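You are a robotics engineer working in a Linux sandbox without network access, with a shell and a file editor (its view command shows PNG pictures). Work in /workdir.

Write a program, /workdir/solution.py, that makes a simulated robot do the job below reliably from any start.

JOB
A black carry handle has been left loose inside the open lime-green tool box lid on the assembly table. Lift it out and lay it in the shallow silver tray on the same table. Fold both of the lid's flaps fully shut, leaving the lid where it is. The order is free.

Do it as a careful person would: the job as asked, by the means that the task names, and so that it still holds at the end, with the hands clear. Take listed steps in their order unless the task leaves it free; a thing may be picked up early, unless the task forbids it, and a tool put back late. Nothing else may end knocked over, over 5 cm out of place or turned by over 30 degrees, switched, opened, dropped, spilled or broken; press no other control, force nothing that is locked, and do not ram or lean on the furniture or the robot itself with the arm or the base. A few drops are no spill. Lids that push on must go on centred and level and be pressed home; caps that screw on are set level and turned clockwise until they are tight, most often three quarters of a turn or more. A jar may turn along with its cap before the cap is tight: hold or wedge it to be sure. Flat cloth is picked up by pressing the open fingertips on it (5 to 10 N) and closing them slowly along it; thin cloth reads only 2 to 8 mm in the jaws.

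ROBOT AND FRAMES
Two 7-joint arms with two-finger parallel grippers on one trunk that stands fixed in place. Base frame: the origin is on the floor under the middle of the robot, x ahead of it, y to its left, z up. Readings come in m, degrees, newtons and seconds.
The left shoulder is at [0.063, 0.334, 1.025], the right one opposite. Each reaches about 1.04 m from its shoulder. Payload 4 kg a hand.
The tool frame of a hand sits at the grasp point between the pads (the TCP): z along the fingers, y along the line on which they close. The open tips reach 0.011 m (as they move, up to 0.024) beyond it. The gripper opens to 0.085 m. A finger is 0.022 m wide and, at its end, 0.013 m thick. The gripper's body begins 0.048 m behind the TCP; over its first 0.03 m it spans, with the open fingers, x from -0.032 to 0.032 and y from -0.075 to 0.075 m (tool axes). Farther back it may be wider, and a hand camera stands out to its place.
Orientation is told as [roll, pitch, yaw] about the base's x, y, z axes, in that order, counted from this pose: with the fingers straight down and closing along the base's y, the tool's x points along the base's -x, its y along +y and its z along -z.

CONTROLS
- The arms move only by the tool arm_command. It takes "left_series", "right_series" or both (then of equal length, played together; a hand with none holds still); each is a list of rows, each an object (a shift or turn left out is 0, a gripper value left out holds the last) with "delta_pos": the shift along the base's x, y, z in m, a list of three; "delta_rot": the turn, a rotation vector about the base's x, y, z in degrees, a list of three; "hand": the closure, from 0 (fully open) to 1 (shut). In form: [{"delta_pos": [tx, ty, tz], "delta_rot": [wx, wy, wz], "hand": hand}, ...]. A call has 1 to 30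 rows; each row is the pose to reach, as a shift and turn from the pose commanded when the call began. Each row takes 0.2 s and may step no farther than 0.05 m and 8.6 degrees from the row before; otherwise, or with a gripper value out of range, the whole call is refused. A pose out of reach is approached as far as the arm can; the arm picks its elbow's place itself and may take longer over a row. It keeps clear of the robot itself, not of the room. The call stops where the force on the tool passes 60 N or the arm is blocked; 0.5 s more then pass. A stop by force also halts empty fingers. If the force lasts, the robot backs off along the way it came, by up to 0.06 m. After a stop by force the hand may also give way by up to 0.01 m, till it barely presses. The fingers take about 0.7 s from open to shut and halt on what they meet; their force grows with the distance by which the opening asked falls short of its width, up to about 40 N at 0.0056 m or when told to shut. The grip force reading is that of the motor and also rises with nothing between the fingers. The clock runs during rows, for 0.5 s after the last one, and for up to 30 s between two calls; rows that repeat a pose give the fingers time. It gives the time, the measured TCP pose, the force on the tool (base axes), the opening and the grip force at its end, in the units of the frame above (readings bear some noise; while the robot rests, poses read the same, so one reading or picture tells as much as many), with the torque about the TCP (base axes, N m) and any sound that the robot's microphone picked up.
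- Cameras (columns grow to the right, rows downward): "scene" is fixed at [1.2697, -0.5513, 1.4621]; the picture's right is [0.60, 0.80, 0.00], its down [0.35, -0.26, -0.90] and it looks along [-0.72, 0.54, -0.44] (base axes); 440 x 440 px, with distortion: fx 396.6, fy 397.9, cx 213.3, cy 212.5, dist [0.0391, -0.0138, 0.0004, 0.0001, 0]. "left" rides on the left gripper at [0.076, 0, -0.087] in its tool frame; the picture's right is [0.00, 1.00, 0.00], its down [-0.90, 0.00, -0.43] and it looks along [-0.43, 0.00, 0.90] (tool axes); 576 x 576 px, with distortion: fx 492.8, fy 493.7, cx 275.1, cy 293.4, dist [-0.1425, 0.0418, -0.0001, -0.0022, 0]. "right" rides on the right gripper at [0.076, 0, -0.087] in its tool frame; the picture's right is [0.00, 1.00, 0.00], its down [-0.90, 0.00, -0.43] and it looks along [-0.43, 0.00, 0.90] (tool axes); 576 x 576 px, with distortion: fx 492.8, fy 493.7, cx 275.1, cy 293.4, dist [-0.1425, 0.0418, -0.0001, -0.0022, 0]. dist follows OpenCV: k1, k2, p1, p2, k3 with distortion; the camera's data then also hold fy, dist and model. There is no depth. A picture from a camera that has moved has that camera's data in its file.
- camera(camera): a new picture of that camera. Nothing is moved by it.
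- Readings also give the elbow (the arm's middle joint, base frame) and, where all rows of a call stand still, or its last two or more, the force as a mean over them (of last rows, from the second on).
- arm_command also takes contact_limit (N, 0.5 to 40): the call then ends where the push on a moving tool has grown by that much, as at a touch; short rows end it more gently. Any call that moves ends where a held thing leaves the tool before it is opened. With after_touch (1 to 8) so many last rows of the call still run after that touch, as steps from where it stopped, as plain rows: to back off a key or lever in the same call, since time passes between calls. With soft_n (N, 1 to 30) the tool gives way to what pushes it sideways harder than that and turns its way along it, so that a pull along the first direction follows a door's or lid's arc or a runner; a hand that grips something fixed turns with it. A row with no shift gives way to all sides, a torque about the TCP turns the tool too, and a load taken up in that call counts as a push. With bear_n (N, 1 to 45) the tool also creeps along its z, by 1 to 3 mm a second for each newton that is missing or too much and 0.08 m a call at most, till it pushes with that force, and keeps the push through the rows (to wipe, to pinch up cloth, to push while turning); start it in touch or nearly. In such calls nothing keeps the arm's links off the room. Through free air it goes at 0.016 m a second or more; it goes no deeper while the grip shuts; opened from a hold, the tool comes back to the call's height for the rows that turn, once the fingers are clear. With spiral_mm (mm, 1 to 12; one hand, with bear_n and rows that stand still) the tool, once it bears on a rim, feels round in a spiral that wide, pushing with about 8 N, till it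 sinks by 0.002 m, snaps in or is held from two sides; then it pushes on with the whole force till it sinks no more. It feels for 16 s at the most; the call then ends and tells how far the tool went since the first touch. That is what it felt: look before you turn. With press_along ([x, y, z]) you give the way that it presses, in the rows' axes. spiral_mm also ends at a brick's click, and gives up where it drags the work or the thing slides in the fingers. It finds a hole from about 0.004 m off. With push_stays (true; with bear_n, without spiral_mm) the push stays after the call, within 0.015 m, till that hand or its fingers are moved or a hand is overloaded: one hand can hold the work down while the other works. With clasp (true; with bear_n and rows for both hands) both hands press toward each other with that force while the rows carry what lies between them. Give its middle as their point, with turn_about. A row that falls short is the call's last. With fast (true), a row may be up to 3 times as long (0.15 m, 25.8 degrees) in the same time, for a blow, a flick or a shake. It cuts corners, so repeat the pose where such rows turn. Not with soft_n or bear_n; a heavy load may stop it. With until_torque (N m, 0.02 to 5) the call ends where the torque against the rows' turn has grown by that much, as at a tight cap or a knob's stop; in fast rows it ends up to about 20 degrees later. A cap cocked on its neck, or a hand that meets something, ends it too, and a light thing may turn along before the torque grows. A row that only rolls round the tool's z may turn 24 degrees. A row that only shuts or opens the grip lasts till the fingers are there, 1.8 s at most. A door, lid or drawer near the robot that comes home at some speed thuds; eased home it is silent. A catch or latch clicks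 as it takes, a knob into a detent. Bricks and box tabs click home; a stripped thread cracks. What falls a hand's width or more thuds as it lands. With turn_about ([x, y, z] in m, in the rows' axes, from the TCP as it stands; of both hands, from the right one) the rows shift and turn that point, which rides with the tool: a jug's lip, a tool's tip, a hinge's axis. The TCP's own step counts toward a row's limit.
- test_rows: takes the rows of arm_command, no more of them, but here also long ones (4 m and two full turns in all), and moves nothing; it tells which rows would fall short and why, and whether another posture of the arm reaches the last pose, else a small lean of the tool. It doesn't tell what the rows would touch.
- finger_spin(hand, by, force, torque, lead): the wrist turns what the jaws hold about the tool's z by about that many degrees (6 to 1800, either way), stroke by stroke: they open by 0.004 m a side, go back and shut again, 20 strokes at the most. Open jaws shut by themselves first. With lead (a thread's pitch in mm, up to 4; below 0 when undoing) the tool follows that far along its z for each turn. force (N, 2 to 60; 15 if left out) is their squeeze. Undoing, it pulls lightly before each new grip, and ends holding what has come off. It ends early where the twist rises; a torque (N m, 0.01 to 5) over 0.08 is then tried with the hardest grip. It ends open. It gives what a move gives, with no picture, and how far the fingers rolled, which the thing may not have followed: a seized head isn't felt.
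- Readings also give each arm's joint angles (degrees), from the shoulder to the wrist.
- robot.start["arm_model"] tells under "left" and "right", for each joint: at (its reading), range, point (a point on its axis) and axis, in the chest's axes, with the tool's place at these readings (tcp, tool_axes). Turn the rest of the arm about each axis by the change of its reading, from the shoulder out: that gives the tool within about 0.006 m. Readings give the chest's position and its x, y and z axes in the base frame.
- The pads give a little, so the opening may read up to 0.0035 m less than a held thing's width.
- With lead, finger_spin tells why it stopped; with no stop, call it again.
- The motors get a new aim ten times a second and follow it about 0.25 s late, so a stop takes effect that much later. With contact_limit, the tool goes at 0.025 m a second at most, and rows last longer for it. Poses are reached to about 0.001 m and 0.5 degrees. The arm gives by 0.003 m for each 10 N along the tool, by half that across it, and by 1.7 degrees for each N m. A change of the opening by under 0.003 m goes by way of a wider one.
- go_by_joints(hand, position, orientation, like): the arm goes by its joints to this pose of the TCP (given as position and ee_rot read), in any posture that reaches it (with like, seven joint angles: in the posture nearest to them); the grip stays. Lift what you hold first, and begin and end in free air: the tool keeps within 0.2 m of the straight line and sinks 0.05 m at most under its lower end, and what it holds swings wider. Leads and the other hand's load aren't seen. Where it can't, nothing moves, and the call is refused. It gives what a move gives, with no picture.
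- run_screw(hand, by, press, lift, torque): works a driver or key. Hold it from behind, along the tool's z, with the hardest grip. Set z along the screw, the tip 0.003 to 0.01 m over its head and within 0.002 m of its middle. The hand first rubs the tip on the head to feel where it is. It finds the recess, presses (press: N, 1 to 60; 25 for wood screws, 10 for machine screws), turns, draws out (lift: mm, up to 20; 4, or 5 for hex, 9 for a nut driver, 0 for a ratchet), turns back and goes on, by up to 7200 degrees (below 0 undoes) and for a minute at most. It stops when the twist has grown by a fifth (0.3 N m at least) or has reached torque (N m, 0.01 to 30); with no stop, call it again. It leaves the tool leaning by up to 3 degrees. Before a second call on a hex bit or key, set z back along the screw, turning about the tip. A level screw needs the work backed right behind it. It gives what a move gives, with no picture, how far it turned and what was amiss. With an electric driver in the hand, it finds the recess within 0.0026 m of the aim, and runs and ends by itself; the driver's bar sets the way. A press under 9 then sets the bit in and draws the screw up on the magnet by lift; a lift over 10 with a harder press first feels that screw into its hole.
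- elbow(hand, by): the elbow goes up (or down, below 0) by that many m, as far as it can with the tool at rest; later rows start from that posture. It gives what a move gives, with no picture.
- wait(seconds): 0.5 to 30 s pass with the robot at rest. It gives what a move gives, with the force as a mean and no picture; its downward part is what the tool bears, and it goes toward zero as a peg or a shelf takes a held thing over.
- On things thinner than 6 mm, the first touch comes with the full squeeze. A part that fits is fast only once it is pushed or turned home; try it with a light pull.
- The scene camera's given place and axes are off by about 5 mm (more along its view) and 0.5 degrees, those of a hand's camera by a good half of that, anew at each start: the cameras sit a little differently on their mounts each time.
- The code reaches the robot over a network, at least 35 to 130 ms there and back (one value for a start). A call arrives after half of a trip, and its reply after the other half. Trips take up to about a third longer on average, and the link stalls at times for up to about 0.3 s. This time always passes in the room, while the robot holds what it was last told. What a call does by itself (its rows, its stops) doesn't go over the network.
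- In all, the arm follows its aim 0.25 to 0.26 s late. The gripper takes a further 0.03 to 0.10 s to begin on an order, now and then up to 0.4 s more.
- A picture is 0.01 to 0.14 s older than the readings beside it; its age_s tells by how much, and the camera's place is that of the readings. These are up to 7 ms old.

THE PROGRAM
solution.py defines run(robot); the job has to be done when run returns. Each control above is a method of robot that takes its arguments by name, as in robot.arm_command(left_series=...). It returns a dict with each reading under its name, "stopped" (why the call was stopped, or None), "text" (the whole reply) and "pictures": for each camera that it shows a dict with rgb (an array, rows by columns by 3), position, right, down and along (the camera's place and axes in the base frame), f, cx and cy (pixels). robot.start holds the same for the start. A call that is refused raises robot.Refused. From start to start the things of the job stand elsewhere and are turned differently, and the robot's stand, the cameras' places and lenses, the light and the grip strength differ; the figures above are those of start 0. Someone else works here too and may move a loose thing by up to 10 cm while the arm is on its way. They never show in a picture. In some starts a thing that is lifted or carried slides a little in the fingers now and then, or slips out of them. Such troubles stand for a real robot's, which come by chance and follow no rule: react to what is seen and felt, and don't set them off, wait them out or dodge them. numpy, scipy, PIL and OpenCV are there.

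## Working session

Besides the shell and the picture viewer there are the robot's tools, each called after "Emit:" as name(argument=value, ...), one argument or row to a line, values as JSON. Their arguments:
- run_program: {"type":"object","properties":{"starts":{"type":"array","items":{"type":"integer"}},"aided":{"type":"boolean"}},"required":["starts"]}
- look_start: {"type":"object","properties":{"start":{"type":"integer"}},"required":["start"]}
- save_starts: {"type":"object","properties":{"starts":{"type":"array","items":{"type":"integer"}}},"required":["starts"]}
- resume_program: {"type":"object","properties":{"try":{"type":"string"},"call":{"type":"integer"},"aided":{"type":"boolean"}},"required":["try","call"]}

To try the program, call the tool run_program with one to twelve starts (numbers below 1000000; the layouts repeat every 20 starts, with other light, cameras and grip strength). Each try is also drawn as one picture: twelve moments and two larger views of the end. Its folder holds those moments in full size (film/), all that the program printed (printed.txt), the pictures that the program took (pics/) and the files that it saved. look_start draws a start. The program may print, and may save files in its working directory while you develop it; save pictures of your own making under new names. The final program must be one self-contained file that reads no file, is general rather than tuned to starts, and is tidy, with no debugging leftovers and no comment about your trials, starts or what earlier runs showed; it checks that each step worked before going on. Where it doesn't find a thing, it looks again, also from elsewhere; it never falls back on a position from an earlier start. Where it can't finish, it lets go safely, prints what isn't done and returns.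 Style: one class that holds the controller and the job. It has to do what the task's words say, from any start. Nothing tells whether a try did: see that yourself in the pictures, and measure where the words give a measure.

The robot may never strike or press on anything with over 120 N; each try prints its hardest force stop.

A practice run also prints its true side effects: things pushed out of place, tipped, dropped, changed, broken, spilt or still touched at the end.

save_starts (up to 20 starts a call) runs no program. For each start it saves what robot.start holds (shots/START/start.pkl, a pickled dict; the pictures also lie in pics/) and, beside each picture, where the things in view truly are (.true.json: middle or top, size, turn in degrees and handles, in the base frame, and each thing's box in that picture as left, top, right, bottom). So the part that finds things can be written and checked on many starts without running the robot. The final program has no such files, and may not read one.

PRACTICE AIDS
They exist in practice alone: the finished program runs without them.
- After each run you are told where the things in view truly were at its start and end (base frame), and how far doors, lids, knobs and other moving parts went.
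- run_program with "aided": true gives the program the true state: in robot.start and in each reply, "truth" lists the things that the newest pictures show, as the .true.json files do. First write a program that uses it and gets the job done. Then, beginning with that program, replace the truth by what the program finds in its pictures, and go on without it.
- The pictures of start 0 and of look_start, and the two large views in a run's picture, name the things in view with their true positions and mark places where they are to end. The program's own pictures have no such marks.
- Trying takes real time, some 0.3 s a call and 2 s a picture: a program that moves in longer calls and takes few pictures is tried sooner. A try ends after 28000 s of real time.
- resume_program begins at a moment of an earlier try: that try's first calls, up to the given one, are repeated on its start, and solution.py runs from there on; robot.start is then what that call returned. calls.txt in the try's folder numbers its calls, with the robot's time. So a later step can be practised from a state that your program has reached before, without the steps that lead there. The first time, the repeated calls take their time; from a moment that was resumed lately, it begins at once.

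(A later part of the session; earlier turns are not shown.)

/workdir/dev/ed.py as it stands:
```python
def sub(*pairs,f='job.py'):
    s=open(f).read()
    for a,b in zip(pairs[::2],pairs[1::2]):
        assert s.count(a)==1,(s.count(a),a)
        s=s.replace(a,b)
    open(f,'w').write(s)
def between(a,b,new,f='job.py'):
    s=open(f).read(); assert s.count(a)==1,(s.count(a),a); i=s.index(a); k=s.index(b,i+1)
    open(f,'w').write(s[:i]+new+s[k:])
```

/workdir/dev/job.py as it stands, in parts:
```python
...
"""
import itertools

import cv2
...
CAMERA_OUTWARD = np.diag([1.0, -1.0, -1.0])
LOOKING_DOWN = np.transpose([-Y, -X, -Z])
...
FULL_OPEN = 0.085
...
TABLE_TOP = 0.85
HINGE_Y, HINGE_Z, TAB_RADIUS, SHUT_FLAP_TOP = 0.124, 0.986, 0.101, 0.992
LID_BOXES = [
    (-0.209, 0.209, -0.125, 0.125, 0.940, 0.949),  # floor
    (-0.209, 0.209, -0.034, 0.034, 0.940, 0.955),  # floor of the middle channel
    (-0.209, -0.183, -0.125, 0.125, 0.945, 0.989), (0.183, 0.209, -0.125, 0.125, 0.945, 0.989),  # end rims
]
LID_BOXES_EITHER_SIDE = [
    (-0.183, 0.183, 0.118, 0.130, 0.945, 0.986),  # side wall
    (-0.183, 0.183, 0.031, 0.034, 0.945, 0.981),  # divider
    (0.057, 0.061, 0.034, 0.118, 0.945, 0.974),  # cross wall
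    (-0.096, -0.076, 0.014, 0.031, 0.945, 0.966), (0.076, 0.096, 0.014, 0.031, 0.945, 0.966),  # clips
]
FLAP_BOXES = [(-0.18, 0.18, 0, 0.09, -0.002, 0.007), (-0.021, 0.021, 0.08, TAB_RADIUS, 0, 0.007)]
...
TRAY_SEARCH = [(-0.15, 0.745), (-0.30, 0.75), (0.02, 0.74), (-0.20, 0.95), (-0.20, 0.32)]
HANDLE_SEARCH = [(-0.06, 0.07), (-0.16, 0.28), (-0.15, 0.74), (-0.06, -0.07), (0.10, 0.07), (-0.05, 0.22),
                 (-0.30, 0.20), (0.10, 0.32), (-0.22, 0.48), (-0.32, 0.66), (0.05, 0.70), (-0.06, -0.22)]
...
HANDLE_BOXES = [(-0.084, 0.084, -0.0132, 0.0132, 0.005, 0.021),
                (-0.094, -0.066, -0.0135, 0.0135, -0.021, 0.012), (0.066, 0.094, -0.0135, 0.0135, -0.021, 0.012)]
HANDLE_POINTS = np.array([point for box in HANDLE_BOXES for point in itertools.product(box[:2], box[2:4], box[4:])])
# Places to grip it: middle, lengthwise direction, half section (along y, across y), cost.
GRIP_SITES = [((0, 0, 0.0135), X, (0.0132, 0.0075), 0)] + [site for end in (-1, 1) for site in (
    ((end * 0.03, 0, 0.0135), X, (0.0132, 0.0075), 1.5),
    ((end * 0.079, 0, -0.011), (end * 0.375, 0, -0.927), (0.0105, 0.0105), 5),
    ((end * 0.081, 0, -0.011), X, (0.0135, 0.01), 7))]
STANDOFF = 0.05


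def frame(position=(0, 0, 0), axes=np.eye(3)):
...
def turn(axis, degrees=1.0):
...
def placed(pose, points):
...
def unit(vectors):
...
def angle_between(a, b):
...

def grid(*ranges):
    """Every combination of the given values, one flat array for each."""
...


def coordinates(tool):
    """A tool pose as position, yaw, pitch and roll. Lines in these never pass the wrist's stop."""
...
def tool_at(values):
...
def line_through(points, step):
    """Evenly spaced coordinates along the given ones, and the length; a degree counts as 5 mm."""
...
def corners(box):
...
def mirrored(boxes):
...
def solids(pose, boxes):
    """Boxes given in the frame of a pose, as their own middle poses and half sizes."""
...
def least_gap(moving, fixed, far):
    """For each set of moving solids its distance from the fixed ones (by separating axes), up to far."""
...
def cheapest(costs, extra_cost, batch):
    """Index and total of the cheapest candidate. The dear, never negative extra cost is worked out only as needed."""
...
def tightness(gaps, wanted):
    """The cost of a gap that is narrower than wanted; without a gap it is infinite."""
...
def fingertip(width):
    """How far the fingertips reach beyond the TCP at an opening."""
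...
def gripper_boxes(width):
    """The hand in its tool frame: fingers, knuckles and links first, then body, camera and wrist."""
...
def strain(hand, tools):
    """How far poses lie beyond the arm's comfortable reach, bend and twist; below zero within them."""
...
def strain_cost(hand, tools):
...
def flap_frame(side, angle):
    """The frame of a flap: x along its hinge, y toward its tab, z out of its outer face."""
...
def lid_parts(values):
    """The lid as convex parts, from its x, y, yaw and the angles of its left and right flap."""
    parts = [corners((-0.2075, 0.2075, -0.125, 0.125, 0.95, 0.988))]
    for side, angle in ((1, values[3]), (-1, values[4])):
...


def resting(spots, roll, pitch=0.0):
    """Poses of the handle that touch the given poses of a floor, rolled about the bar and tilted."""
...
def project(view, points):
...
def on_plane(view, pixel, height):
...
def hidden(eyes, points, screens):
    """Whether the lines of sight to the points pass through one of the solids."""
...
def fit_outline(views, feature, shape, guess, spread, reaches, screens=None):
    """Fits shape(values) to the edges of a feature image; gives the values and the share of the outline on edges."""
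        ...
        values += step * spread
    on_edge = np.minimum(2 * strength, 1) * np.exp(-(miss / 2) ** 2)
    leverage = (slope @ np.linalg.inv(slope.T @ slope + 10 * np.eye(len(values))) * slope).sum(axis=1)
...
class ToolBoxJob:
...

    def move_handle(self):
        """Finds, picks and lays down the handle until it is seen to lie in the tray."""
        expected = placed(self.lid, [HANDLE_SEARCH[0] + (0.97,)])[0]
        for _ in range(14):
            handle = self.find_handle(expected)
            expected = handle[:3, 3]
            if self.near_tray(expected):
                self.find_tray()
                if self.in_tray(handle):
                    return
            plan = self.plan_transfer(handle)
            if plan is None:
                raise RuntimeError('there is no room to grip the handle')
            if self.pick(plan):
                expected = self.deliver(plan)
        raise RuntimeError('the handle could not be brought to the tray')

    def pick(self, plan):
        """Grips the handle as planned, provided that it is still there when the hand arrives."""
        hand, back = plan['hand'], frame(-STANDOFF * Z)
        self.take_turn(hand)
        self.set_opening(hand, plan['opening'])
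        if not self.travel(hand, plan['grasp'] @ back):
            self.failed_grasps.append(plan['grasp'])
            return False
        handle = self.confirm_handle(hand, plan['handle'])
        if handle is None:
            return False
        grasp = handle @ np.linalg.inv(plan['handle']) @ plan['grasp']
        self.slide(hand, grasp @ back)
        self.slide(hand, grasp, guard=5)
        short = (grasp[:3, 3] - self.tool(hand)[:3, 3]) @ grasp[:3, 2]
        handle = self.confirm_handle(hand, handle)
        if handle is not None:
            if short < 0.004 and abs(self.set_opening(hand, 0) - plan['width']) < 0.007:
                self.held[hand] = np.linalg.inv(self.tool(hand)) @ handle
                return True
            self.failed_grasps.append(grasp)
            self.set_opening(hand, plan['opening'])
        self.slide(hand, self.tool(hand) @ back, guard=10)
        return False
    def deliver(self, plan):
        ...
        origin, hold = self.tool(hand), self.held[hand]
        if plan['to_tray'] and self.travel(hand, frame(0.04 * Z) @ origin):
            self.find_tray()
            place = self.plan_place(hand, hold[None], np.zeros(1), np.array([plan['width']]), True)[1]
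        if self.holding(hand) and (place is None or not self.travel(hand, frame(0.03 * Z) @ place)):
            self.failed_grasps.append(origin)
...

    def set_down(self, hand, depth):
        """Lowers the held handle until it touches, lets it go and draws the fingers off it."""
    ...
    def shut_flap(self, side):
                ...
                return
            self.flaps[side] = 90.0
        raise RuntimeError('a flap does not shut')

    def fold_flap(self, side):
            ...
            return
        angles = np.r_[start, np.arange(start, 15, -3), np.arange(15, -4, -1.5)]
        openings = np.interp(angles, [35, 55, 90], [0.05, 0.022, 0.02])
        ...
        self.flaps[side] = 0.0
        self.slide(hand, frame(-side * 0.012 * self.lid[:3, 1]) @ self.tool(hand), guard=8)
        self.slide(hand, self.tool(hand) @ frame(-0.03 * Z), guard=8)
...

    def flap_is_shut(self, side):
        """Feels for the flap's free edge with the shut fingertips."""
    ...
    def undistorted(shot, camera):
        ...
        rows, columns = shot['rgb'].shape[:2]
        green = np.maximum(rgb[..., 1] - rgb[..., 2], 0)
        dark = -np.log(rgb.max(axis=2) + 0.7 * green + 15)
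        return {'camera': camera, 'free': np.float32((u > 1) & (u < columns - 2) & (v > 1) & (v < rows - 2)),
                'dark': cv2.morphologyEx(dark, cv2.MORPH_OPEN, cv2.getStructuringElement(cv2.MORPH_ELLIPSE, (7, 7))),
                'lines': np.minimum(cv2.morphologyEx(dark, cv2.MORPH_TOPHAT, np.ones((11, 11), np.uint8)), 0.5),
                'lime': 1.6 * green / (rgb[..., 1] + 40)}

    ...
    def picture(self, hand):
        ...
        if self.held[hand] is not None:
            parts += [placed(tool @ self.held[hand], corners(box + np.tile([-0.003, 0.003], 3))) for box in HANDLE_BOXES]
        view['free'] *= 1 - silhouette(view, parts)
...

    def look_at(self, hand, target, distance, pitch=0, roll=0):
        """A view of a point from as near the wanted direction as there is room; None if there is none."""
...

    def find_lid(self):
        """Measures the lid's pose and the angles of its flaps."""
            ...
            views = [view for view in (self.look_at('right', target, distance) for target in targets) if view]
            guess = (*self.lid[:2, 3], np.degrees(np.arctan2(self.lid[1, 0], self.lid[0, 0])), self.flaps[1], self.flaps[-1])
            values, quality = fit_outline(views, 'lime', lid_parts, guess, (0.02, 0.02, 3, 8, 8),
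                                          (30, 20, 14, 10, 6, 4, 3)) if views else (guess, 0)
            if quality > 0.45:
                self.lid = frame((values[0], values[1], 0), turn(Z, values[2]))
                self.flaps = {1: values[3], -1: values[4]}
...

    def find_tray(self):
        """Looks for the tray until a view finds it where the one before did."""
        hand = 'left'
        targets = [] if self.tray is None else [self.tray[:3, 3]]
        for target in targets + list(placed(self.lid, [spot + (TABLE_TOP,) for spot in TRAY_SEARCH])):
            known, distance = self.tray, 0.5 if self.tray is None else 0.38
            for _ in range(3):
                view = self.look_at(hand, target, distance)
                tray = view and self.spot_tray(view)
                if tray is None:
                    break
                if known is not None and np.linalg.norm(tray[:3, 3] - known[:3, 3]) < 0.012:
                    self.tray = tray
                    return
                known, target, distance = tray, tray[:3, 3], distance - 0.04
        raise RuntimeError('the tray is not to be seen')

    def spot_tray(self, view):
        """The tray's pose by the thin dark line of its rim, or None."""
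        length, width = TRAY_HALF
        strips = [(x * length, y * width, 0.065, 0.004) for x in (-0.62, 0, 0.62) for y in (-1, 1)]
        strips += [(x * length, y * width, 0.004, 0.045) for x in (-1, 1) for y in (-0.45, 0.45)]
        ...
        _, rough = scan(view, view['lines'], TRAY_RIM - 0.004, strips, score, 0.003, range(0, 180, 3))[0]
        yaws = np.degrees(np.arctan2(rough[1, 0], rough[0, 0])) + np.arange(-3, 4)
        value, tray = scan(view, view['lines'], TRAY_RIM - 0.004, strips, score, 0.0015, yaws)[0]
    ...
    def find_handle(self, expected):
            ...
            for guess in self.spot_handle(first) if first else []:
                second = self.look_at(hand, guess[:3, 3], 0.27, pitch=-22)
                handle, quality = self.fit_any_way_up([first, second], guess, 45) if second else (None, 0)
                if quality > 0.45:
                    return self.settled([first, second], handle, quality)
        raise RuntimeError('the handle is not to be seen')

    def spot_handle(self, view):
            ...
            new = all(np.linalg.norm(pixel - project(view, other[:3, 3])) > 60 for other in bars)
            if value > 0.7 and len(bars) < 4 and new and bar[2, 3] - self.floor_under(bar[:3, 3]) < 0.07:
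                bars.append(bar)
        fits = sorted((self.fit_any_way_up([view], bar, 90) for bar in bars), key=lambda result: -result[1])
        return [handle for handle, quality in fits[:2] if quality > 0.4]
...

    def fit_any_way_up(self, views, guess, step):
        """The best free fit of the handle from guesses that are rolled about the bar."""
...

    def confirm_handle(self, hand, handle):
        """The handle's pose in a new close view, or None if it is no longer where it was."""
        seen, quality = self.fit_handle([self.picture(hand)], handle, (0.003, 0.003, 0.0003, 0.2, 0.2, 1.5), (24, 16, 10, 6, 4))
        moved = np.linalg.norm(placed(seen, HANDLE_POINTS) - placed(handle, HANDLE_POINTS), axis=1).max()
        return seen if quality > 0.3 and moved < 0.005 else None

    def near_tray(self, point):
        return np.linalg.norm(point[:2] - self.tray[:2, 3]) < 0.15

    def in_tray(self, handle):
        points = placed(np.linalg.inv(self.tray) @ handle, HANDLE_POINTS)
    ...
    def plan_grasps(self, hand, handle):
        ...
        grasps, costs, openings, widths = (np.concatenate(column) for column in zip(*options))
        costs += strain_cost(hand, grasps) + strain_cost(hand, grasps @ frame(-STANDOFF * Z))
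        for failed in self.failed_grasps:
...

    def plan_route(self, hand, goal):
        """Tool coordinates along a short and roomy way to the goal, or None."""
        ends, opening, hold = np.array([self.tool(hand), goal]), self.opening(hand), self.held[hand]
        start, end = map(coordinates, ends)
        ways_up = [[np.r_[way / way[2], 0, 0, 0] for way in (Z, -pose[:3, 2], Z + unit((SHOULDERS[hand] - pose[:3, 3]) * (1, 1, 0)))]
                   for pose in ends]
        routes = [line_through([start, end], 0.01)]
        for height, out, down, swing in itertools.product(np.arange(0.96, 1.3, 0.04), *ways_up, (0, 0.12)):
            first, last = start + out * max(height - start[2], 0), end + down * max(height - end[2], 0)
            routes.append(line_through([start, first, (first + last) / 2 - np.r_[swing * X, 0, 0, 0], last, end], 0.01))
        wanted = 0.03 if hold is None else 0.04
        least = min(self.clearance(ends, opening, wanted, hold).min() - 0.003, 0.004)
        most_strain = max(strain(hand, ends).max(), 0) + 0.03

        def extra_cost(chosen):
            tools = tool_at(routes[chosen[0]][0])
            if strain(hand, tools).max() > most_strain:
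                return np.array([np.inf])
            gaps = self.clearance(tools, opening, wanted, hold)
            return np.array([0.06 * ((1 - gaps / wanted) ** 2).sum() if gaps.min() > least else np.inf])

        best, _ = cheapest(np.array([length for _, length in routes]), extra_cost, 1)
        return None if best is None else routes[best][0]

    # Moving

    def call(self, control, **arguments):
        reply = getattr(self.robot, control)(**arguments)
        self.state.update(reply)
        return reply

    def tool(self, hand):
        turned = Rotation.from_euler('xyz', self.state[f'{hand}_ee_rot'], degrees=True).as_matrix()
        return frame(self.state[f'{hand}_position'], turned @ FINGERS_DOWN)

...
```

View /workdir/v/a.png

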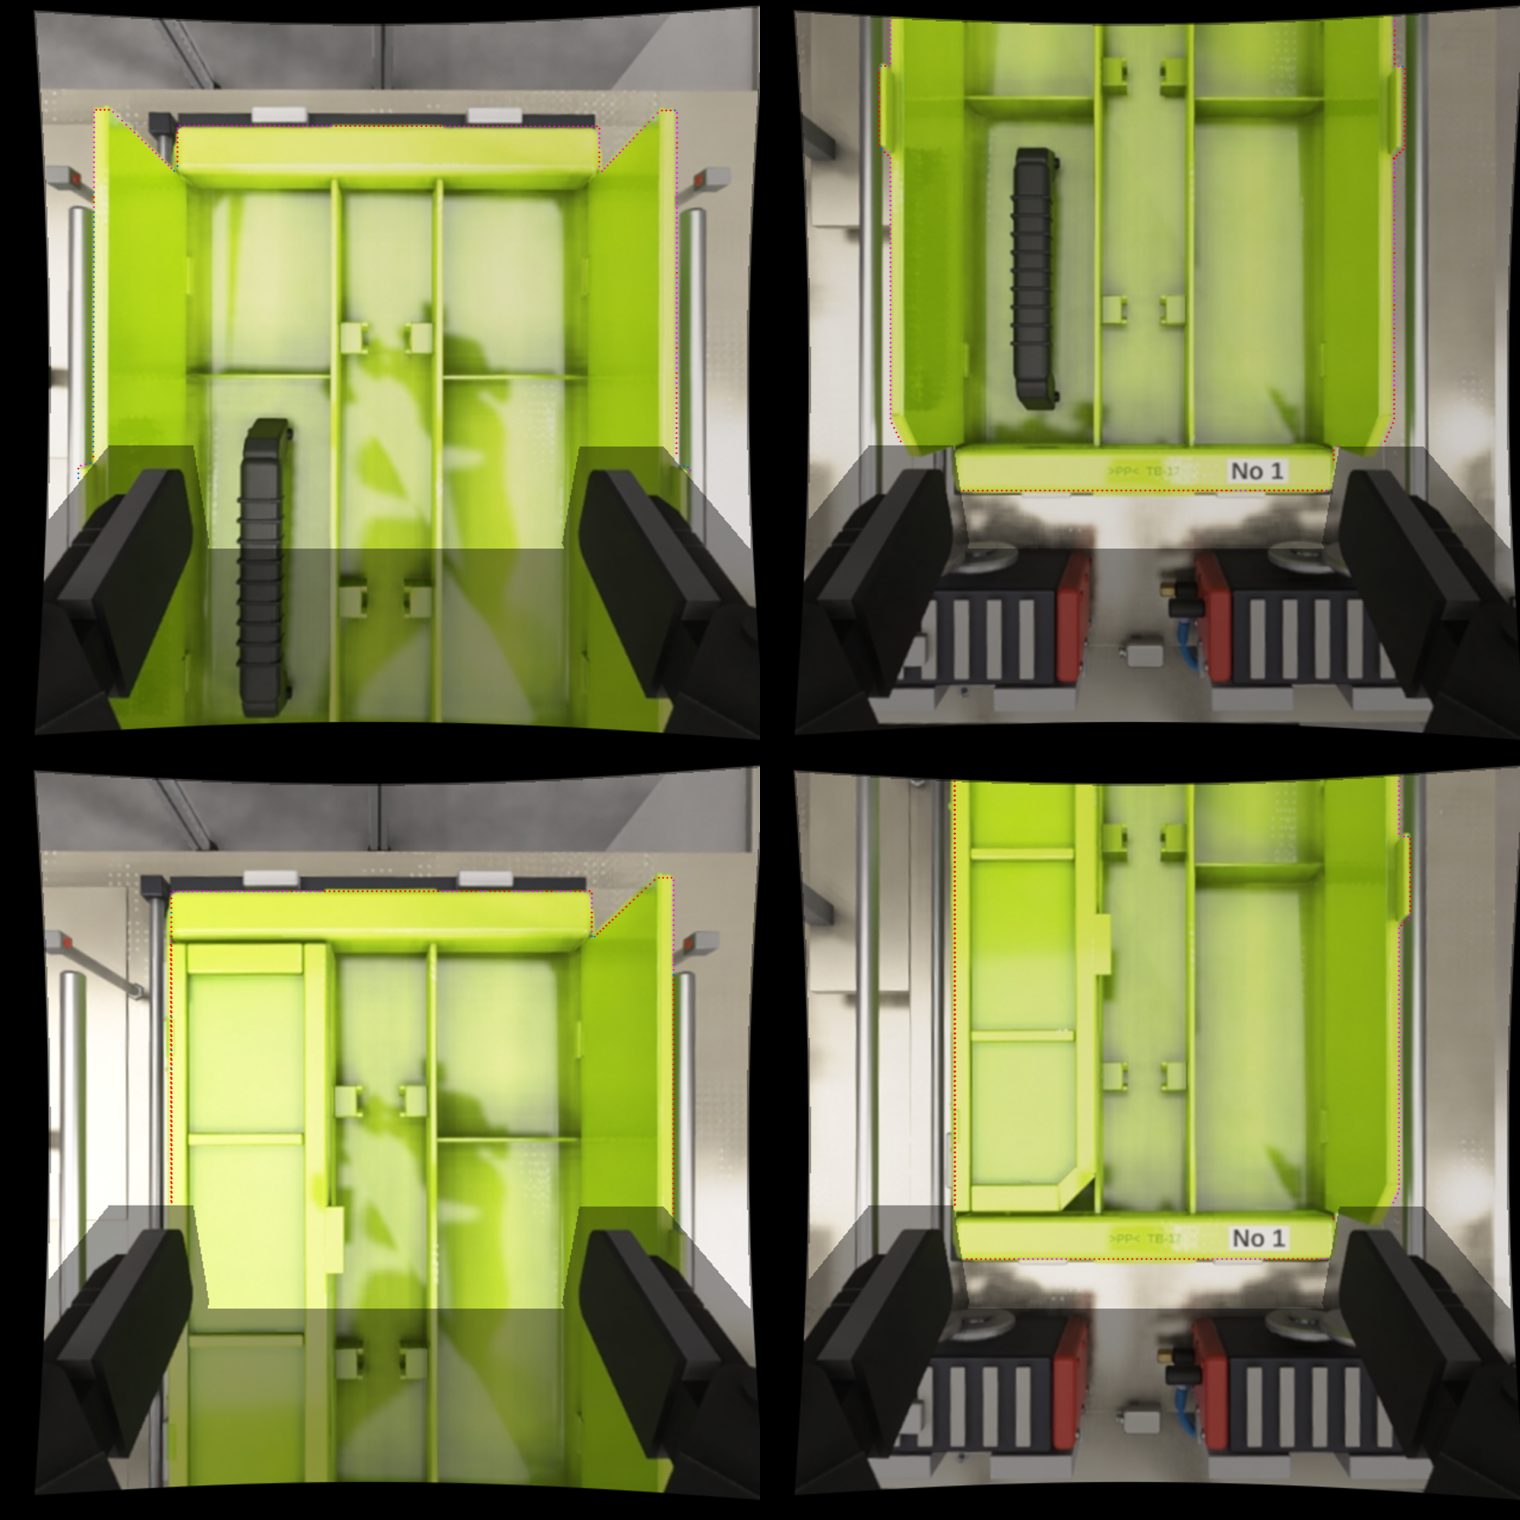

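```bash
cd /workdir/dev; cp job.py job_016.py; cat > e1.py <<'E'
from ed import *
sub('import itertools\n','import functools\nimport itertools\n')
sub("""GRIP_SITES = [((0, 0, 0.0135), X,""","""BAR_MIDDLE = np.array([0, 0, 0.0135])
GRIP_SITES = [(BAR_MIDDLE, X,""")
sub("""# Places to grip it: middle, lengthwise direction, half section (along y, across y), cost.
BAR_MIDDLE = np.array([0, 0, 0.0135])
""","""BAR_MIDDLE = np.array([0, 0, 0.0135])
# Places to grip it: middle, lengthwise direction, half section (along y, across y), cost.
""")
sub("""def grid(*ranges):""",'''def heading(pose):
    return np.degrees(np.arctan2(pose[1, 0], pose[0, 0]))


def grid(*ranges):''')
sub("np.degrees(np.arctan2(rough[1, 0], rough[0, 0]))","heading(rough)")
sub("np.exp(-(miss / 2) ** 2)","np.exp(-(1.5 * miss / reach) ** 2)")
sub("""    parts = [corners((-0.2075, 0.2075, -0.125, 0.125, 0.95, 0.988))]""",
"""    parts = [corners((-0.2075, 0.2075, -0.125, 0.125, 0.95, 0.988)), corners((-0.18, 0.18, -0.1285, 0.1285, 0.95, 0.984))]""")

between("    def move_handle(self):","    def pick(self, plan):",'''    def move_handle(self):
        """Finds, picks and lays down the handle until it is seen to lie in the tray."""
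        expected = placed(self.lid, [HANDLE_SEARCH[0] + (0.97,)])[0]
        for attempt in range(16):
            if attempt and self.nearer_hand(expected) == 'right':
                self.find_lid()
            handle = self.find_handle(expected)
            expected = handle[:3, 3]
            if np.linalg.norm(expected[:2] - self.tray[:2, 3]) < 0.2:
                self.find_tray()
                if self.in_tray(handle):
                    return
            plan = self.plan_transfer(handle)
            if plan is None or plan['cost'] > 28:
                if self.drag_clear(handle):
                    continue
            if plan is None:
                raise RuntimeError('there is no room to grip the handle')
            if self.pick(plan):
                expected = self.deliver(plan)
        raise RuntimeError('the handle could not be brought to the tray')

    def drag_clear(self, handle):
        """Sets one fingertip on the bar and draws the handle sideways into the open; tells whether there was a way."""
        hand, opening = self.nearer_hand(handle[:3, 3]), 0.036
        sides, ways, leans, pitches = grid((-1, 1), (-1, 1), np.arange(12, 41, 4), (-20, -10, 0, 10, 20))
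        level = turn(Z, heading(handle) + 90 - 90 * sides)
        pulls = frame(-0.028 * level[:, :, 1])
        top = np.r_[placed(handle, [BAR_MIDDLE])[0, :2], placed(handle, corners(HANDLE_BOXES[0]))[:, 2].max()]
        leaning = level @ turn(X, leans) @ turn(Y, pitches)
        tips = top + 0.003 * level[:, :, 1] - opening / 2 * leaning[:, :, 1]
        touches = frame(tips, leaning @ turn(Z, 90 - 90 * ways) @ CAMERA_OUTWARD) @ frame(-fingertip(opening) * Z)
        costs = np.abs(leans - 20) / 20 + np.abs(pitches) / 20
        for poses in (touches, pulls @ touches, frame(0.03 * Z) @ touches):
            costs += strain_cost(hand, poses) + tightness(self.clearance(poses, np.full(len(poses), opening), 0.008), 0.008)
        costs += tightness(least_gap(solids(frame(0.012 * Z) @ pulls @ handle, HANDLE_BOXES), self.obstacles(0), 0.008), 0.008)
        best = np.argmin(costs)
        above = frame(0.03 * Z) @ touches[best]
        self.take_turn(hand)
        self.set_opening(hand, opening)
        if not (np.isfinite(costs[best]) and self.travel(hand, above)):
            return False
        if self.confirm_handle(hand, handle) is not None:
            self.slide(hand, frame(-0.006 * Z) @ touches[best], guard=2.5, step=0.002)
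            self.slide(hand, pulls[best] @ self.tool(hand), guard=10, step=0.002)
            self.slide(hand, frame(0.03 * Z) @ self.tool(hand), guard=10)
        return True

''')
sub('''        if plan['to_tray'] and self.travel(hand, frame(0.04 * Z) @ origin):
            self.find_tray()
            place = self.plan_place(hand, hold[None], np.zeros(1), np.array([plan['width']]), True)[1]
''','''        if plan['to_tray']:
            place = self.tray_place(hand, plan['width'])
''')
sub('''    def set_down(self, hand, depth):''','''    def tray_place(self, hand, width):
        """Looks past the held handle at the tray; gives the tool pose that lays it there, or None."""
        hold = self.held[hand]
        if self.track_tray(self.tray[:3, 3]) and self.holding(hand):
            return self.plan_place(hand, hold[None], np.zeros(1), np.array([width]), True)[1]
        return None

    def set_down(self, hand, depth):''')
between("    def find_tray(self):","    def spot_tray(self, view):",'''    def find_tray(self):
        spots = list(placed(self.lid, [spot + (TABLE_TOP,) for spot in TRAY_SEARCH]))
        if not any(self.track_tray(spot) for spot in ([] if self.tray is None else [self.tray[:3, 3]]) + spots):
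            raise RuntimeError('the tray is not to be seen')

    def track_tray(self, target):
        """Looks at a point, and then at the tray, until a view finds the tray where the one before did."""
        distance = 0.5 if self.tray is None else 0.4
        known = self.tray
        for _ in range(3):
            view = self.look_at('left', target, distance)
            tray = view and self.spot_tray(view)
            if tray is None:
                return False
            if known is not None and np.abs(placed(np.linalg.inv(known) @ tray, [0.1 * X, -0.1 * X])[:, :2].sum(axis=0)).max() < 0.02:
                self.tray = tray
                return True
            known, target, distance = tray, tray[:3, 3], distance - 0.04
        return False

''')
sub("""np.abs(placed(np.linalg.inv(known) @ tray, [0.1 * X, -0.1 * X])[:, :2].sum(axis=0)).max() < 0.02""","np.linalg.norm(tray[:3, 3] - known[:3, 3]) < 0.012")
sub('''    def near_tray(self, point):
        return np.linalg.norm(point[:2] - self.tray[:2, 3]) < 0.15

''','')
between("    def look_at(self, hand","    def find_lid(self):",'''    def look_at(self, hand, target, distance, slant=np.zeros(3)):
        """A view of a point from above, slanting either way along a level vector; None if there is no room."""
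        self.take_turn(hand)
        loaded = self.holding(hand)
        ranges, pitches, rolls, aims = grid(distance + 0.06 * loaded + np.arange(-0.08, 0.13, 0.04), np.arange(-42, 32, 6),
                                            np.arange(-36, 37, 6), (-21, 21) if loaded else (0,))
        sights = turn(X, rolls) @ turn(Y, pitches) @ LOOKING_DOWN
        eyes = target - ranges[:, None] * sights[:, :, 2]
        tools = frame(eyes, sights @ turn(Y, aims) @ turn(X, -10.0 * loaded)) @ np.linalg.inv(self.mounts[hand])
        costs = np.abs(ranges - distance - 0.06 * loaded) / 0.04 + 8 * hidden(eyes, np.asarray(target), self.obstacles())
        costs += np.minimum(*(angle_between(sights[:, :, 2], way * slant - Z) for way in (-1, 1))) / 6
        costs[strain(hand, tools) > -0.02] = np.inf
        opening = self.opening(hand) if loaded else FULL_OPEN
        best, _ = cheapest(costs, lambda chosen: 3 * tightness(
            self.clearance(tools[chosen], opening, 0.04, self.held[hand]) - 0.01, 0.03), 50)
        if best is None or not self.travel(hand, tools[best]):
            return None
        if not loaded:
            self.set_opening(hand, FULL_OPEN)
        return self.picture(hand)

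''')
sub('''            parts += [placed(tool @ self.held[hand], corners(box + np.tile([-0.003, 0.003], 3))) for box in HANDLE_BOXES]''',
'''            parts += [placed(tool @ self.held[hand], corners(box)) for box in HANDLE_BOXES]''')
sub('''            guess = (*self.lid[:2, 3], np.degrees(np.arctan2(self.lid[1, 0], self.lid[0, 0])), self.flaps[1], self.flaps[-1])
            values, quality = fit_outline(views, 'lime', lid_parts, guess, (0.02, 0.02, 3, 8, 8),
                                          (30, 20, 14, 10, 6, 4, 3)) if views else (guess, 0)
            if quality > 0.45:
''','''            fits = [fit_outline(views, 'lime', lid_parts, (*self.lid[:2, 3], heading(self.lid), *angles),
                                (0.02, 0.02, 3, *(8 if angle else 0.1 for angle in angles)), (30, 20, 14, 10, 6, 4, 3))
                    for angles in itertools.product((0, 90), repeat=2) if views]
            values, quality = max(fits, default=(None, 0), key=lambda fit: fit[1] - 0.001 * np.abs(
                fit[0][3:] - list(self.flaps.values())).sum())
            if quality > 0.45:
''')
sub('''                second = self.look_at(hand, guess[:3, 3], 0.27, pitch=-22)
                handle, quality = self.fit_any_way_up([first, second], guess, 45) if second else (None, 0)
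                if quality > 0.45:
                    return self.settled([first, second], handle, quality)
''','''                second = self.look_at(hand, guess[:3, 3], 0.28, 0.55 * unit(np.cross(Z, guess[:3, 0])))
                handle, quality = self.fit_any_way_up([first, second], guess @ frame(BAR_MIDDLE)) if second else (None, 0)
                if quality > 0.5:
                    return handle
''')
sub("new and bar[2, 3] - self.floor_under(bar[:3, 3]) < 0.07:","new and -0.01 < bar[2, 3] - self.floor_under(bar[:3, 3] + 0.08 * Z) < 0.07:")
sub("self.fit_any_way_up([view], bar, 90)","self.fit_any_way_up([view], bar)")
between("    def fit_any_way_up(self","    def confirm_handle(self",'''    def fit_any_way_up(self, views, bar):
        """The best fit of the handle round a guess of its bar; lying flat counts as likelier than leaning or floating."""
        reaches, fits = (24, 16, 10, 6, 4, 3), []
        floor = frame(self.floor_under(bar[:3, 3]) * Z, turn(Z, heading(bar)))
        for roll in range(0, 360, 90):
            flat = resting(floor, roll)
            middle = placed(flat, [BAR_MIDDLE])[0]
            flat[:3, 3] += on_plane(views[0], project(views[0], bar[:3, 3]), middle[2]) - middle
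            fits.append(self.fit_handle(views, flat, (0.02, 0.02, 0.0002, 0.3, 0.3, 15), reaches))
        for roll in range(0, 360, 90 // len(views)):
            guess = bar @ frame(axes=turn(X, roll)) @ frame(-BAR_MIDDLE)
            handle, quality = self.fit_handle(views, guess, (0.02, 0.02, 0.03, 20, 20, 15), reaches)
            afloat = least_gap(solids(handle[None], HANDLE_BOXES), self.obstacles(0), 0.05)[0]
            fits.append((handle, quality * (0.65 + 0.2 * np.exp(-(afloat * len(views) / 0.02) ** 2))))
        return max(fits, key=lambda fit: fit[1])

''')
sub("(24, 16, 10, 6, 4))\n        moved","(24, 16, 12, 8, 8))\n        moved","quality > 0.3 and moved","quality > 0.4 and moved")
sub("costs += strain_cost(hand, grasps) + strain_cost(hand, grasps @ frame(-STANDOFF * Z))",
"costs += sum(strain_cost(hand, pose) for pose in (grasps, grasps @ frame(-STANDOFF * Z), frame(0.07 * Z) @ grasps))")
between("    def plan_route(self, hand, goal):","    # Moving",'''    def plan_route(self, hand, goal):
        """Tool coordinates along a short and roomy way to the goal, or None: straight, or else up, over and down."""
        ends, opening, hold = np.array([self.tool(hand), goal]), self.opening(hand), self.held[hand]
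        wanted = 0.03 if hold is None else 0.04
        least = min(self.clearance(ends, opening, wanted, hold).min() - 0.003, 0.004)
        most_strain = max(strain(hand, ends).max(), 0) + 0.03

        @functools.cache
        def leg_cost(start, end):
            tools = tool_at(line_through([start, end], 0.01)[0])
            if strain(hand, tools).max() > most_strain:
                return np.inf
            gaps = self.clearance(tools, opening, wanted, hold)
            return 0.06 * ((1 - gaps[1:] / wanted) ** 2).sum() if gaps.min() > least else np.inf

        def extra_cost(chosen):
            points, total = [tuple(point) for point in routes[chosen[0]]], 0
            for leg in sorted(zip(points, points[1:]), key=lambda leg: np.linalg.norm(np.subtract(*leg)[:3])):
                total += leg_cost(*leg) if np.isfinite(total) else 0
            return np.array([total])

        def climbs(pose, height, back, pitch):
            point = coordinates(pose)
            rise = max(height - point[2], 0)
            for way in (np.r_[Z, 0, 0, 0], np.r_[pose[:3, 2] / pose[2, 2], 0, 0, 0]):
                yield [point, point + way * min(rise, 0.06), point + way * rise - (back, 0, 0, 0, max(point[4] - pitch, 0), 0)]

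        routes = [[coordinates(pose) for pose in ends]]
        for cruise in itertools.product(np.arange(0.96, 1.3, 0.04), (0, 0.06, 0.12), (90, -22)):
            routes += [up + down[::-1] for up, down in itertools.product(*(climbs(pose, *cruise) for pose in ends))]
        best, _ = cheapest(np.array([line_through(route, 1)[1] for route in routes]), extra_cost, 1)
        return None if best is None else line_through(routes[best], 0.01)[0]

''')
between("        angles = np.r_[start, np.arange(start, 15, -3)","    def flap_is_shut",'''        angles = np.r_[start, np.arange(start, 15, -3), np.arange(15, 4, -1.5)]
        openings = np.interp(angles, [35, 55, 90], [0.05, 0.022, 0.02])
        gaps = np.interp(angles, [60, 90], [0, 0.008])
        self.follow(hand, [self.flap_pose(side, *step) for step in zip(angles, openings, gaps)], 8, openings)
        self.flaps[side] = 0.0
        self.slide(hand, frame(-side * 0.014 * self.lid[:3, 1]) @ self.tool(hand), guard=8, step=0.001)
        self.slide(hand, self.tool(hand) @ frame(-0.03 * Z), guard=8)

    def flap_pose(self, side, angle, opening, gap):
        """The tool pose with the tab between the fingers, at a gap from the inner one."""
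        leaning = turn(X, side * np.interp(angle, [15, 90], [33, 0]))
        axes = leaning @ turn(Y, -12) @ CAMERA_OUTWARD
        tab = placed(flap_frame(side, angle), [TAB_RADIUS * Y])[0]
        overlap = np.interp(angle, [40, 90], [0.013, 0.016])
        tips = tab + leaning @ (side * (opening / 2 - gap) * Y - overlap * Z)
        return self.lid @ frame(tips - fingertip(opening) * axes[:, 2], axes)

''')
sub("            self.flaps[side] = 90.0\n        raise","        raise")
E
python3 e1.py; cat > t10.py <<'E'
from viz import *
import time
v=V(15,1,1); j=J(v); j.lid=frame((0.76,-0.33,0))
for side,other in ((1,88),(-1,0)):
    for a in (90,75,60,45,30,20,15,10,4.5,'r'):
        r=a=='r'; a=4.5 if r else a
        o=np.interp(a,[35,55,90],[0.05,0.022,0.02]); P=j.flap_pose(side,a,o,np.interp(a,[60,90],[0,0.008]))
        if r: P=frame(-side*0.014*Y)@P
        mv=solids(P[None],gripper_boxes(np.array([o])))
        g=lambda s:least_gap(mv,s,0.05)[0]*1000
        print(side,a,'lid %.1f other %.1f own %.1f strain %.2f'%(g(solids(j.lid,LID_BOXES+mirrored(LID_BOXES_EITHER_SIDE))),g(solids(j.lid@flap_frame(-side,other),FLAP_BOXES)),g(solids(j.lid@flap_frame(side,a),FLAP_BOXES)),strain('right',P)))
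E
python3 t10.py
```

```text
1 90 lid 50.0 other 50.0 own 5.0 strain 0.30
1 75 lid 50.0 other 50.0 own 3.6 strain 0.20
1 60 lid 50.0 other 50.0 own -0.0 strain 0.09
1 45 lid 50.0 other 50.0 own 0.0 strain -0.01
1 30 lid 35.8 other 50.0 own -0.0 strain -0.11
1 20 lid 19.7 other 50.0 own -0.0 strain -0.18
1 15 lid 13.3 other 49.5 own -0.0 strain -0.21
1 10 lid 7.1 other 41.5 own -0.0 strain -0.24
1 4.5 lid -0.3 other 34.6 own 0.0 strain -0.28
1 4.5 lid 13.4 other 25.2 own 10.2 strain -0.25
-1 90 lid 50.0 other 50.0 own 5.0 strain 0.28
-1 75 lid 50.0 other 50.0 own 3.6 strain 0.19
-1 60 lid 50.0 other 50.0 own 0.0 strain 0.09
-1 45 lid 50.0 other 50.0 own 0.0 strain -0.00
-1 30 lid 35.8 other 49.0 own -0.0 strain -0.10
-1 20 lid 19.7 other 30.0 own -0.0 strain -0.17
-1 15 lid 13.3 other 20.1 own -0.0 strain -0.20
-1 10 lid 7.1 other 13.6 own -0.0 strain -0.23
-1 4.5 lid -0.3 other 4.1 own 0.0 strain -0.26
-1 4.5 lid 13.4 other 2.0 own 10.2 strain -0.23
```

```bash
cd /workdir/dev; python3 - <<'E'
from ed import *
sub("turn(Y, -12) @ CAMERA_OUTWARD","turn(Y, np.interp(angle, [10, 90], [-4, -27])) @ CAMERA_OUTWARD","-side * 0.014 * self.lid","-side * 0.012 * self.lid")
E
sed -i 's/0.014\*Y/0.012*Y/' t10.py; python3 t10.py
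cat > t11.py <<'E'
from viz import *
import time,sys
# two-view handle fits on logged pairs
for s,pairs in ((4,[(9,10),(13,14),(16,17),(27,28)]),(3,[(5,6),(9,10),(29,30),(32,33)]),(2,[(9,10)])):
  for a,b in pairs:
    v,w=V(16,a,s),V(16,b,s); j=J(w); t=time.time()
    g=j.spot_handle(v)
    print(s,a,'guess',[eu(j,x) for x in g])
    if g:
        h,q=j.fit_any_way_up([v,w],g[0]@frame(BAR_MIDDLE)); print('   ',eu(j,h),'%.2f'%q,placed(np.linalg.inv(j.lid),[w['truth']['carry handle']['centre']]).round(4),'%.1fs'%(time.time()-t))
E
python3 t11.py
```

```text
1 90 lid 50.0 other 50.0 own 5.0 strain -0.54
1 75 lid 50.0 other 50.0 own 3.6 strain -0.40
1 60 lid 50.0 other 50.0 own -0.0 strain -0.26
1 45 lid 50.0 other 50.0 own -0.0 strain -0.12
1 30 lid 36.2 other 50.0 own -0.0 strain 0.01
1 20 lid 20.6 other 50.0 own -0.0 strain 0.10
1 15 lid 14.6 other 49.5 own -0.0 strain 0.15
1 10 lid 8.7 other 43.2 own -0.0 strain 0.20
1 4.5 lid 1.3 other 34.5 own -0.0 strain 0.17
1 4.5 lid 12.2 other 26.9 own 10.1 strain 0.19
-1 90 lid 50.0 other 50.0 own 5.0 strain -0.56
-1 75 lid 50.0 other 50.0 own 3.6 strain -0.41
-1 60 lid 50.0 other 50.0 own 0.0 strain -0.27
-1 45 lid 50.0 other 50.0 own -0.0 strain -0.12
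-1 30 lid 36.2 other 49.7 own -0.0 strain 0.02
-1 20 lid 20.6 other 31.6 own -0.0 strain 0.12
-1 15 lid 14.6 other 22.0 own -0.0 strain 0.16
-1 10 lid 8.7 other 13.8 own -0.0 strain 0.22
-1 4.5 lid 1.3 other 6.2 own -0.0 strain 0.18
-1 4.5 lid 12.2 other 4.2 own 10.1 strain 0.21
4 9 guess [[-0.062, 0.0745, 0.97, -0.0, -0.0, 0.1]]
    [-0.0638, 0.0742, 0.97, -0.0, -0.0, 0.2] 0.73 [[-0.0636  0.0739  0.97  ]] 6.5s
4 13 guess [[-0.0629, 0.075, 0.97, -0.1, 0.0, -0.6]]
    [-0.0628, 0.0749, 0.97, -0.1, -0.0, -0.6] 0.76 [[-0.0636  0.0749  0.97  ]] 5.9s
4 16 guess [[-0.0592, 0.056, 1.0176, 0.8, 41.4, -179.6], [-0.1593, 0.0485, 0.97, 0.0, -0.0, 90.1]]
    [-0.0488, 0.0546, 0.97, -0.1, 0.0, 179.6] 0.44 [[-0.0405  0.054   0.97  ]] 6.2s
4 27 guess [[-0.0337, 0.0531, 0.985, 3.6, 0.5, 179.2], [-0.1587, 0.0534, 0.97, 0.0, -0.0, 90.0]]
    [-0.0402, 0.0545, 0.97, -0.0, -0.0, 179.3] 0.70 [[-0.0405  0.054   0.97  ]] 6.3s
3 5 guess [[-0.0599, 0.0746, 0.97, -0.0, -0.0, -0.0]]
    [-0.0603, 0.0745, 0.97, -0.0, -0.0, -0.1] 0.74 [[-0.0599  0.0749  0.97  ]] 6.0s
3 9 guess [[-0.0617, 0.0756, 0.97, -0.1, -0.0, -0.7], [-0.2865, 0.0669, 0.871, 0.0, -0.0, 90.8]]
    [-0.063, 0.0755, 0.97, -0.1, -0.0, -0.7] 0.76 [[-0.0619  0.076   0.97  ]] 6.2s
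3 29 guess [[-0.0684, 0.0965, 0.97, -0.1, 0.0, 3.7], [-0.1685, 0.0471, 0.97, 0.0, 0.0, 90.8]]
    [-0.0688, 0.0962, 0.97, -0.1, -0.0, 3.7] 0.74 [[-0.0688  0.096   0.97  ]] 6.9s
3 32 guess [[-0.0682, 0.0963, 0.97, 0.0, 0.0, 3.6], [-0.0881, 0.0952, 1.0006, -179.8, 8.2, -176.4]]
    [-0.0688, 0.0961, 0.97, -0.0, -0.0, 3.7] 0.74 [[-0.0688  0.096   0.97  ]] 6.4s
2 9 guess [[-0.1579, 0.3117, 0.871, -0.1, -0.0, 0.2]]
    [-0.1575, 0.3117, 0.871, -0.1, -0.0, 0.2] 0.77 [[-0.1588  0.3115  0.871 ]] 6.4s
```

```bash
cd /workdir/dev; python3 - <<'E'
from ed import *
sub("np.interp(angle, [10, 90], [-4, -27])","np.interp(angle, [10, 90], [-12, -22])","np.arange(15, 4, -1.5)]","np.linspace(15, 5.5, 7)]")
E
cat > t9.py <<'E'
from viz import *
v=V(16,16,4); j=J(v); t=v['truth']['carry handle']; H=frame(t['centre'],turn(Z,t['yaw']+90))
c=project(v,H[:3,3]).astype(int); print(c)
print(v['rgb'][c[1]+10,c[0]-26:c[0]+40:2].astype(int).T); print(v['dark'][c[1]+10,c[0]-26:c[0]+40:2].round(1))
def crop(a): return cv2.resize(a[c[1]-180:c[1]+180,c[0]-70:c[0]+70],None,fx=2,fy=2)
g=lambda a,lo,hi: cv2.cvtColor(np.uint8(np.clip((a-lo)/(hi-lo),0,1)*255),cv2.COLOR_GRAY2BGR)
tile([crop(np.uint8(v['rgb'][...,::-1])),crop(g(v['dark'],-6,-3.5)),crop(g(v['lime'],0,1))],3)
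bar=frame(placed(H,[BAR_MIDDLE])[0],H[:3,:3])
print(eu(j,j.fit_any_way_up([v],bar)[0]),j.fit_any_way_up([v],bar)[1], j.fit_handle([v],H,(0.02, 0.02, 0.0002, 0.3, 0.3, 15),(6,4,3))[1])
E
python3 t9.py
```

```text
[349 288]
[[136 115 111  98  51  36  47  60  74  77  78  78  78  77  78  78  79  80
   79  77  72  59  46  56  39  40  44  75  79  73 176 229 218]
 [169 150 144 125  65  42  52  64  77  81  81  81  81  80  81  82  82  83
   82  80  75  63  52  68  51  51  58  97 104 100 202 251 242]
 [ 63  31  25  31  19  25  41  56  70  74  76  77  77  75  76  78  78  79
   78  76  70  55  37  37  14  13  10  23  20  13 100 146 127]]
[-5.6 -5.5 -5.5 -5.3 -4.7 -4.5 -4.5 -4.5 -4.6 -4.6 -4.6 -4.6 -4.6 -4.6
 -4.6 -4.6 -4.6 -4.6 -4.6 -4.6 -4.5 -4.5 -4.5 -4.7 -4.6 -4.6 -4.7 -5.1
 -5.2 -5.2 -5.7 -5.8 -5.8]
[-0.0396, 0.0547, 0.97, 0.0, 0.0, -0.7] 0.6904616168003477 0.6894609115990503
```

View /workdir/v/a.png

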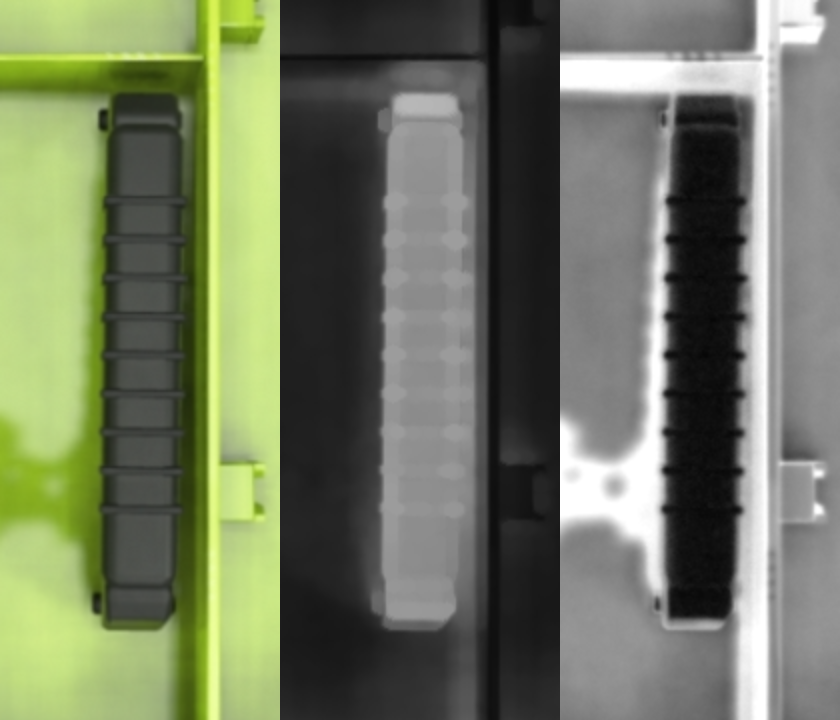

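```bash
cd /workdir/dev; python3 - <<'E'
from ed import *
sub("""        green = np.maximum(rgb[..., 1] - rgb[..., 2], 0)
        dark = -np.log(rgb.max(axis=2) + 0.7 * green + 15)
""","""        lime = 1.6 * np.maximum(rgb[..., 1] - rgb[..., 2], 0) / (rgb[..., 1] + 40)
        dark = -np.log(rgb.max(axis=2) + 15) - KK[0] * lime
""","'lime': 1.6 * green / (rgb[..., 1] + 40)}","'lime': lime}","STANDOFF = 0.05\n","STANDOFF = 0.05\nKK = [1.0]\n")
E
cat > t12.py <<'E'
from viz import *
import job,re,sys
k=float(sys.argv[1]); job.KK[0]=k
for s in (0,2,3,4,5,6):
    L=open(f'../runs/016_start{s}/log.txt').read()
    out=[]
    for n in map(int,re.findall(r'spot_handle\(view(\d+)\)',L)):
        v=V(16,n,s); j=J(v); t=v['truth']['carry handle']; H=frame(t['centre'],turn(Z,t['yaw']+90))
        g=j.spot_handle(v)
        h,q=j.fit_handle([v],H,(0.02, 0.02, 0.0002, 0.3, 0.3, 15),(6,4,3))
        out.append('%d:%s/%.2f'%(n,'%.0f'%(1000*np.linalg.norm(g[0][:3,3]-H[:3,3])) if g else '-',q))
    print(k,s,' '.join(out)); out=[]
    for n in map(int,re.findall(r'v(\d+) confirm_handle',L)):
        v=V(16,n-1,s); j=J(v); t=v['truth']['carry handle']; H=frame(t['centre'],turn(Z,t['yaw']+90))
        h,q=j.fit_handle([v],H,(0.003, 0.003, 0.0003, 0.2, 0.2, 1.5),(24,16,12,8,8)); d=1000*(h-H)[:2,3]
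        out.append('%.0f,%.0f/%.2f'%(*d,q))
    print('   conf',' '.join(out))
E
export OMP_NUM_THREADS=1; python3 t12.py 0.6 > /tmp/a & python3 t12.py 1.2 > /tmp/b; wait; cat /tmp/a /tmp/b
```

```text
0.6 0 5:1/0.70 8:0/0.87
   conf 0,0/0.83
0.6 2 5:1/0.71 9:1/0.78
   conf -0,1/0.68 -1,1/0.57 1,0/0.87 -0,0/0.72
0.6 3 5:0/0.69 9:0/0.76 13:1/0.74 17:0/0.72 21:1/0.72 25:0/0.74 29:1/0.70 32:3/0.67 35:1/0.68
   conf -0,-0/0.72 -1,1/0.56 0,-0/0.81 0,-0/0.67 -0,1/0.78 -1,1/0.65 0,0/0.75 0,1/0.63 -0,0/0.75 -2,0/0.63 0,0/0.76 -1,0/0.64 -0,1/0.79 -0,1/0.77
0.6 4 5:4/0.65 9:2/0.67 13:0/0.74 16:1/0.72 18:4/0.75 20:12/0.71 22:92/0.81 24:54/0.59 27:16/0.66
   conf -0,-0/0.73 -1,0/0.55 -0,-0/0.64 0,-0/0.62 -1,1/0.86 0,0/0.92 0,0/0.88 -1,0/0.82
0.6 5 5:1/0.71 9:1/0.69 13:1/0.79
   conf -0,-0/0.71 -1,1/0.55 -0,1/0.72 0,2/0.66 -1,-0/0.86 0,0/0.72
0.6 6 5:1/0.69 9:1/0.75 13:2/0.73 17:2/0.78
   conf -0,0/0.72 -1,0/0.54 0,0/0.74 -1,0/0.64 -0,-0/0.81 -0,-0/0.78 1,-0/0.84 -1,-0/0.65
1.2 0 5:5/0.71 8:1/0.81
   conf 0,0/0.85
1.2 2 5:2/0.72 9:1/0.79
   conf -1,1/0.58 -1,1/0.58 1,0/0.87 -0,0/0.72
1.2 3 5:1/0.69 9:1/0.76 13:1/0.77 17:1/0.73 21:1/0.73 25:0/0.78 29:1/0.70 32:29/0.69 35:1/0.70
   conf -1,-0/0.70 -0,1/0.60 -0,-0/0.81 -0,-0/0.68 -1,1/0.78 -1,1/0.69 0,0/0.77 0,1/0.64 -1,0/0.81 -2,0/0.73 -0,1/0.74 -1,0/0.66 -0,1/0.80 -0,1/0.79
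1.2 4 5:1/0.69 9:2/0.72 13:25/0.76 16:1/0.84 18:0/0.84 20:3/0.75 22:47/0.83 24:46/0.75 27:0/0.71
   conf -0,-0/0.75 -0,-0/0.61 -0,-0/0.68 0,-0/0.68 -1,1/0.85 1,0/0.83 0,0/0.91 -1,0/0.83
1.2 5 5:0/0.66 9:2/0.70 13:1/0.79
   conf -1,-0/0.62 -1,1/0.51 -0,1/0.73 0,2/0.67 -1,-0/0.86 0,0/0.72
1.2 6 5:24/0.67 9:1/0.76 13:2/0.71 17:2/0.79
   conf -0,0/0.75 -1,0/0.55 -0,0/0.77 -1,0/0.63 -0,-0/0.83 -0,-0/0.81 1,-0/0.84 -1,-0/0.66
```

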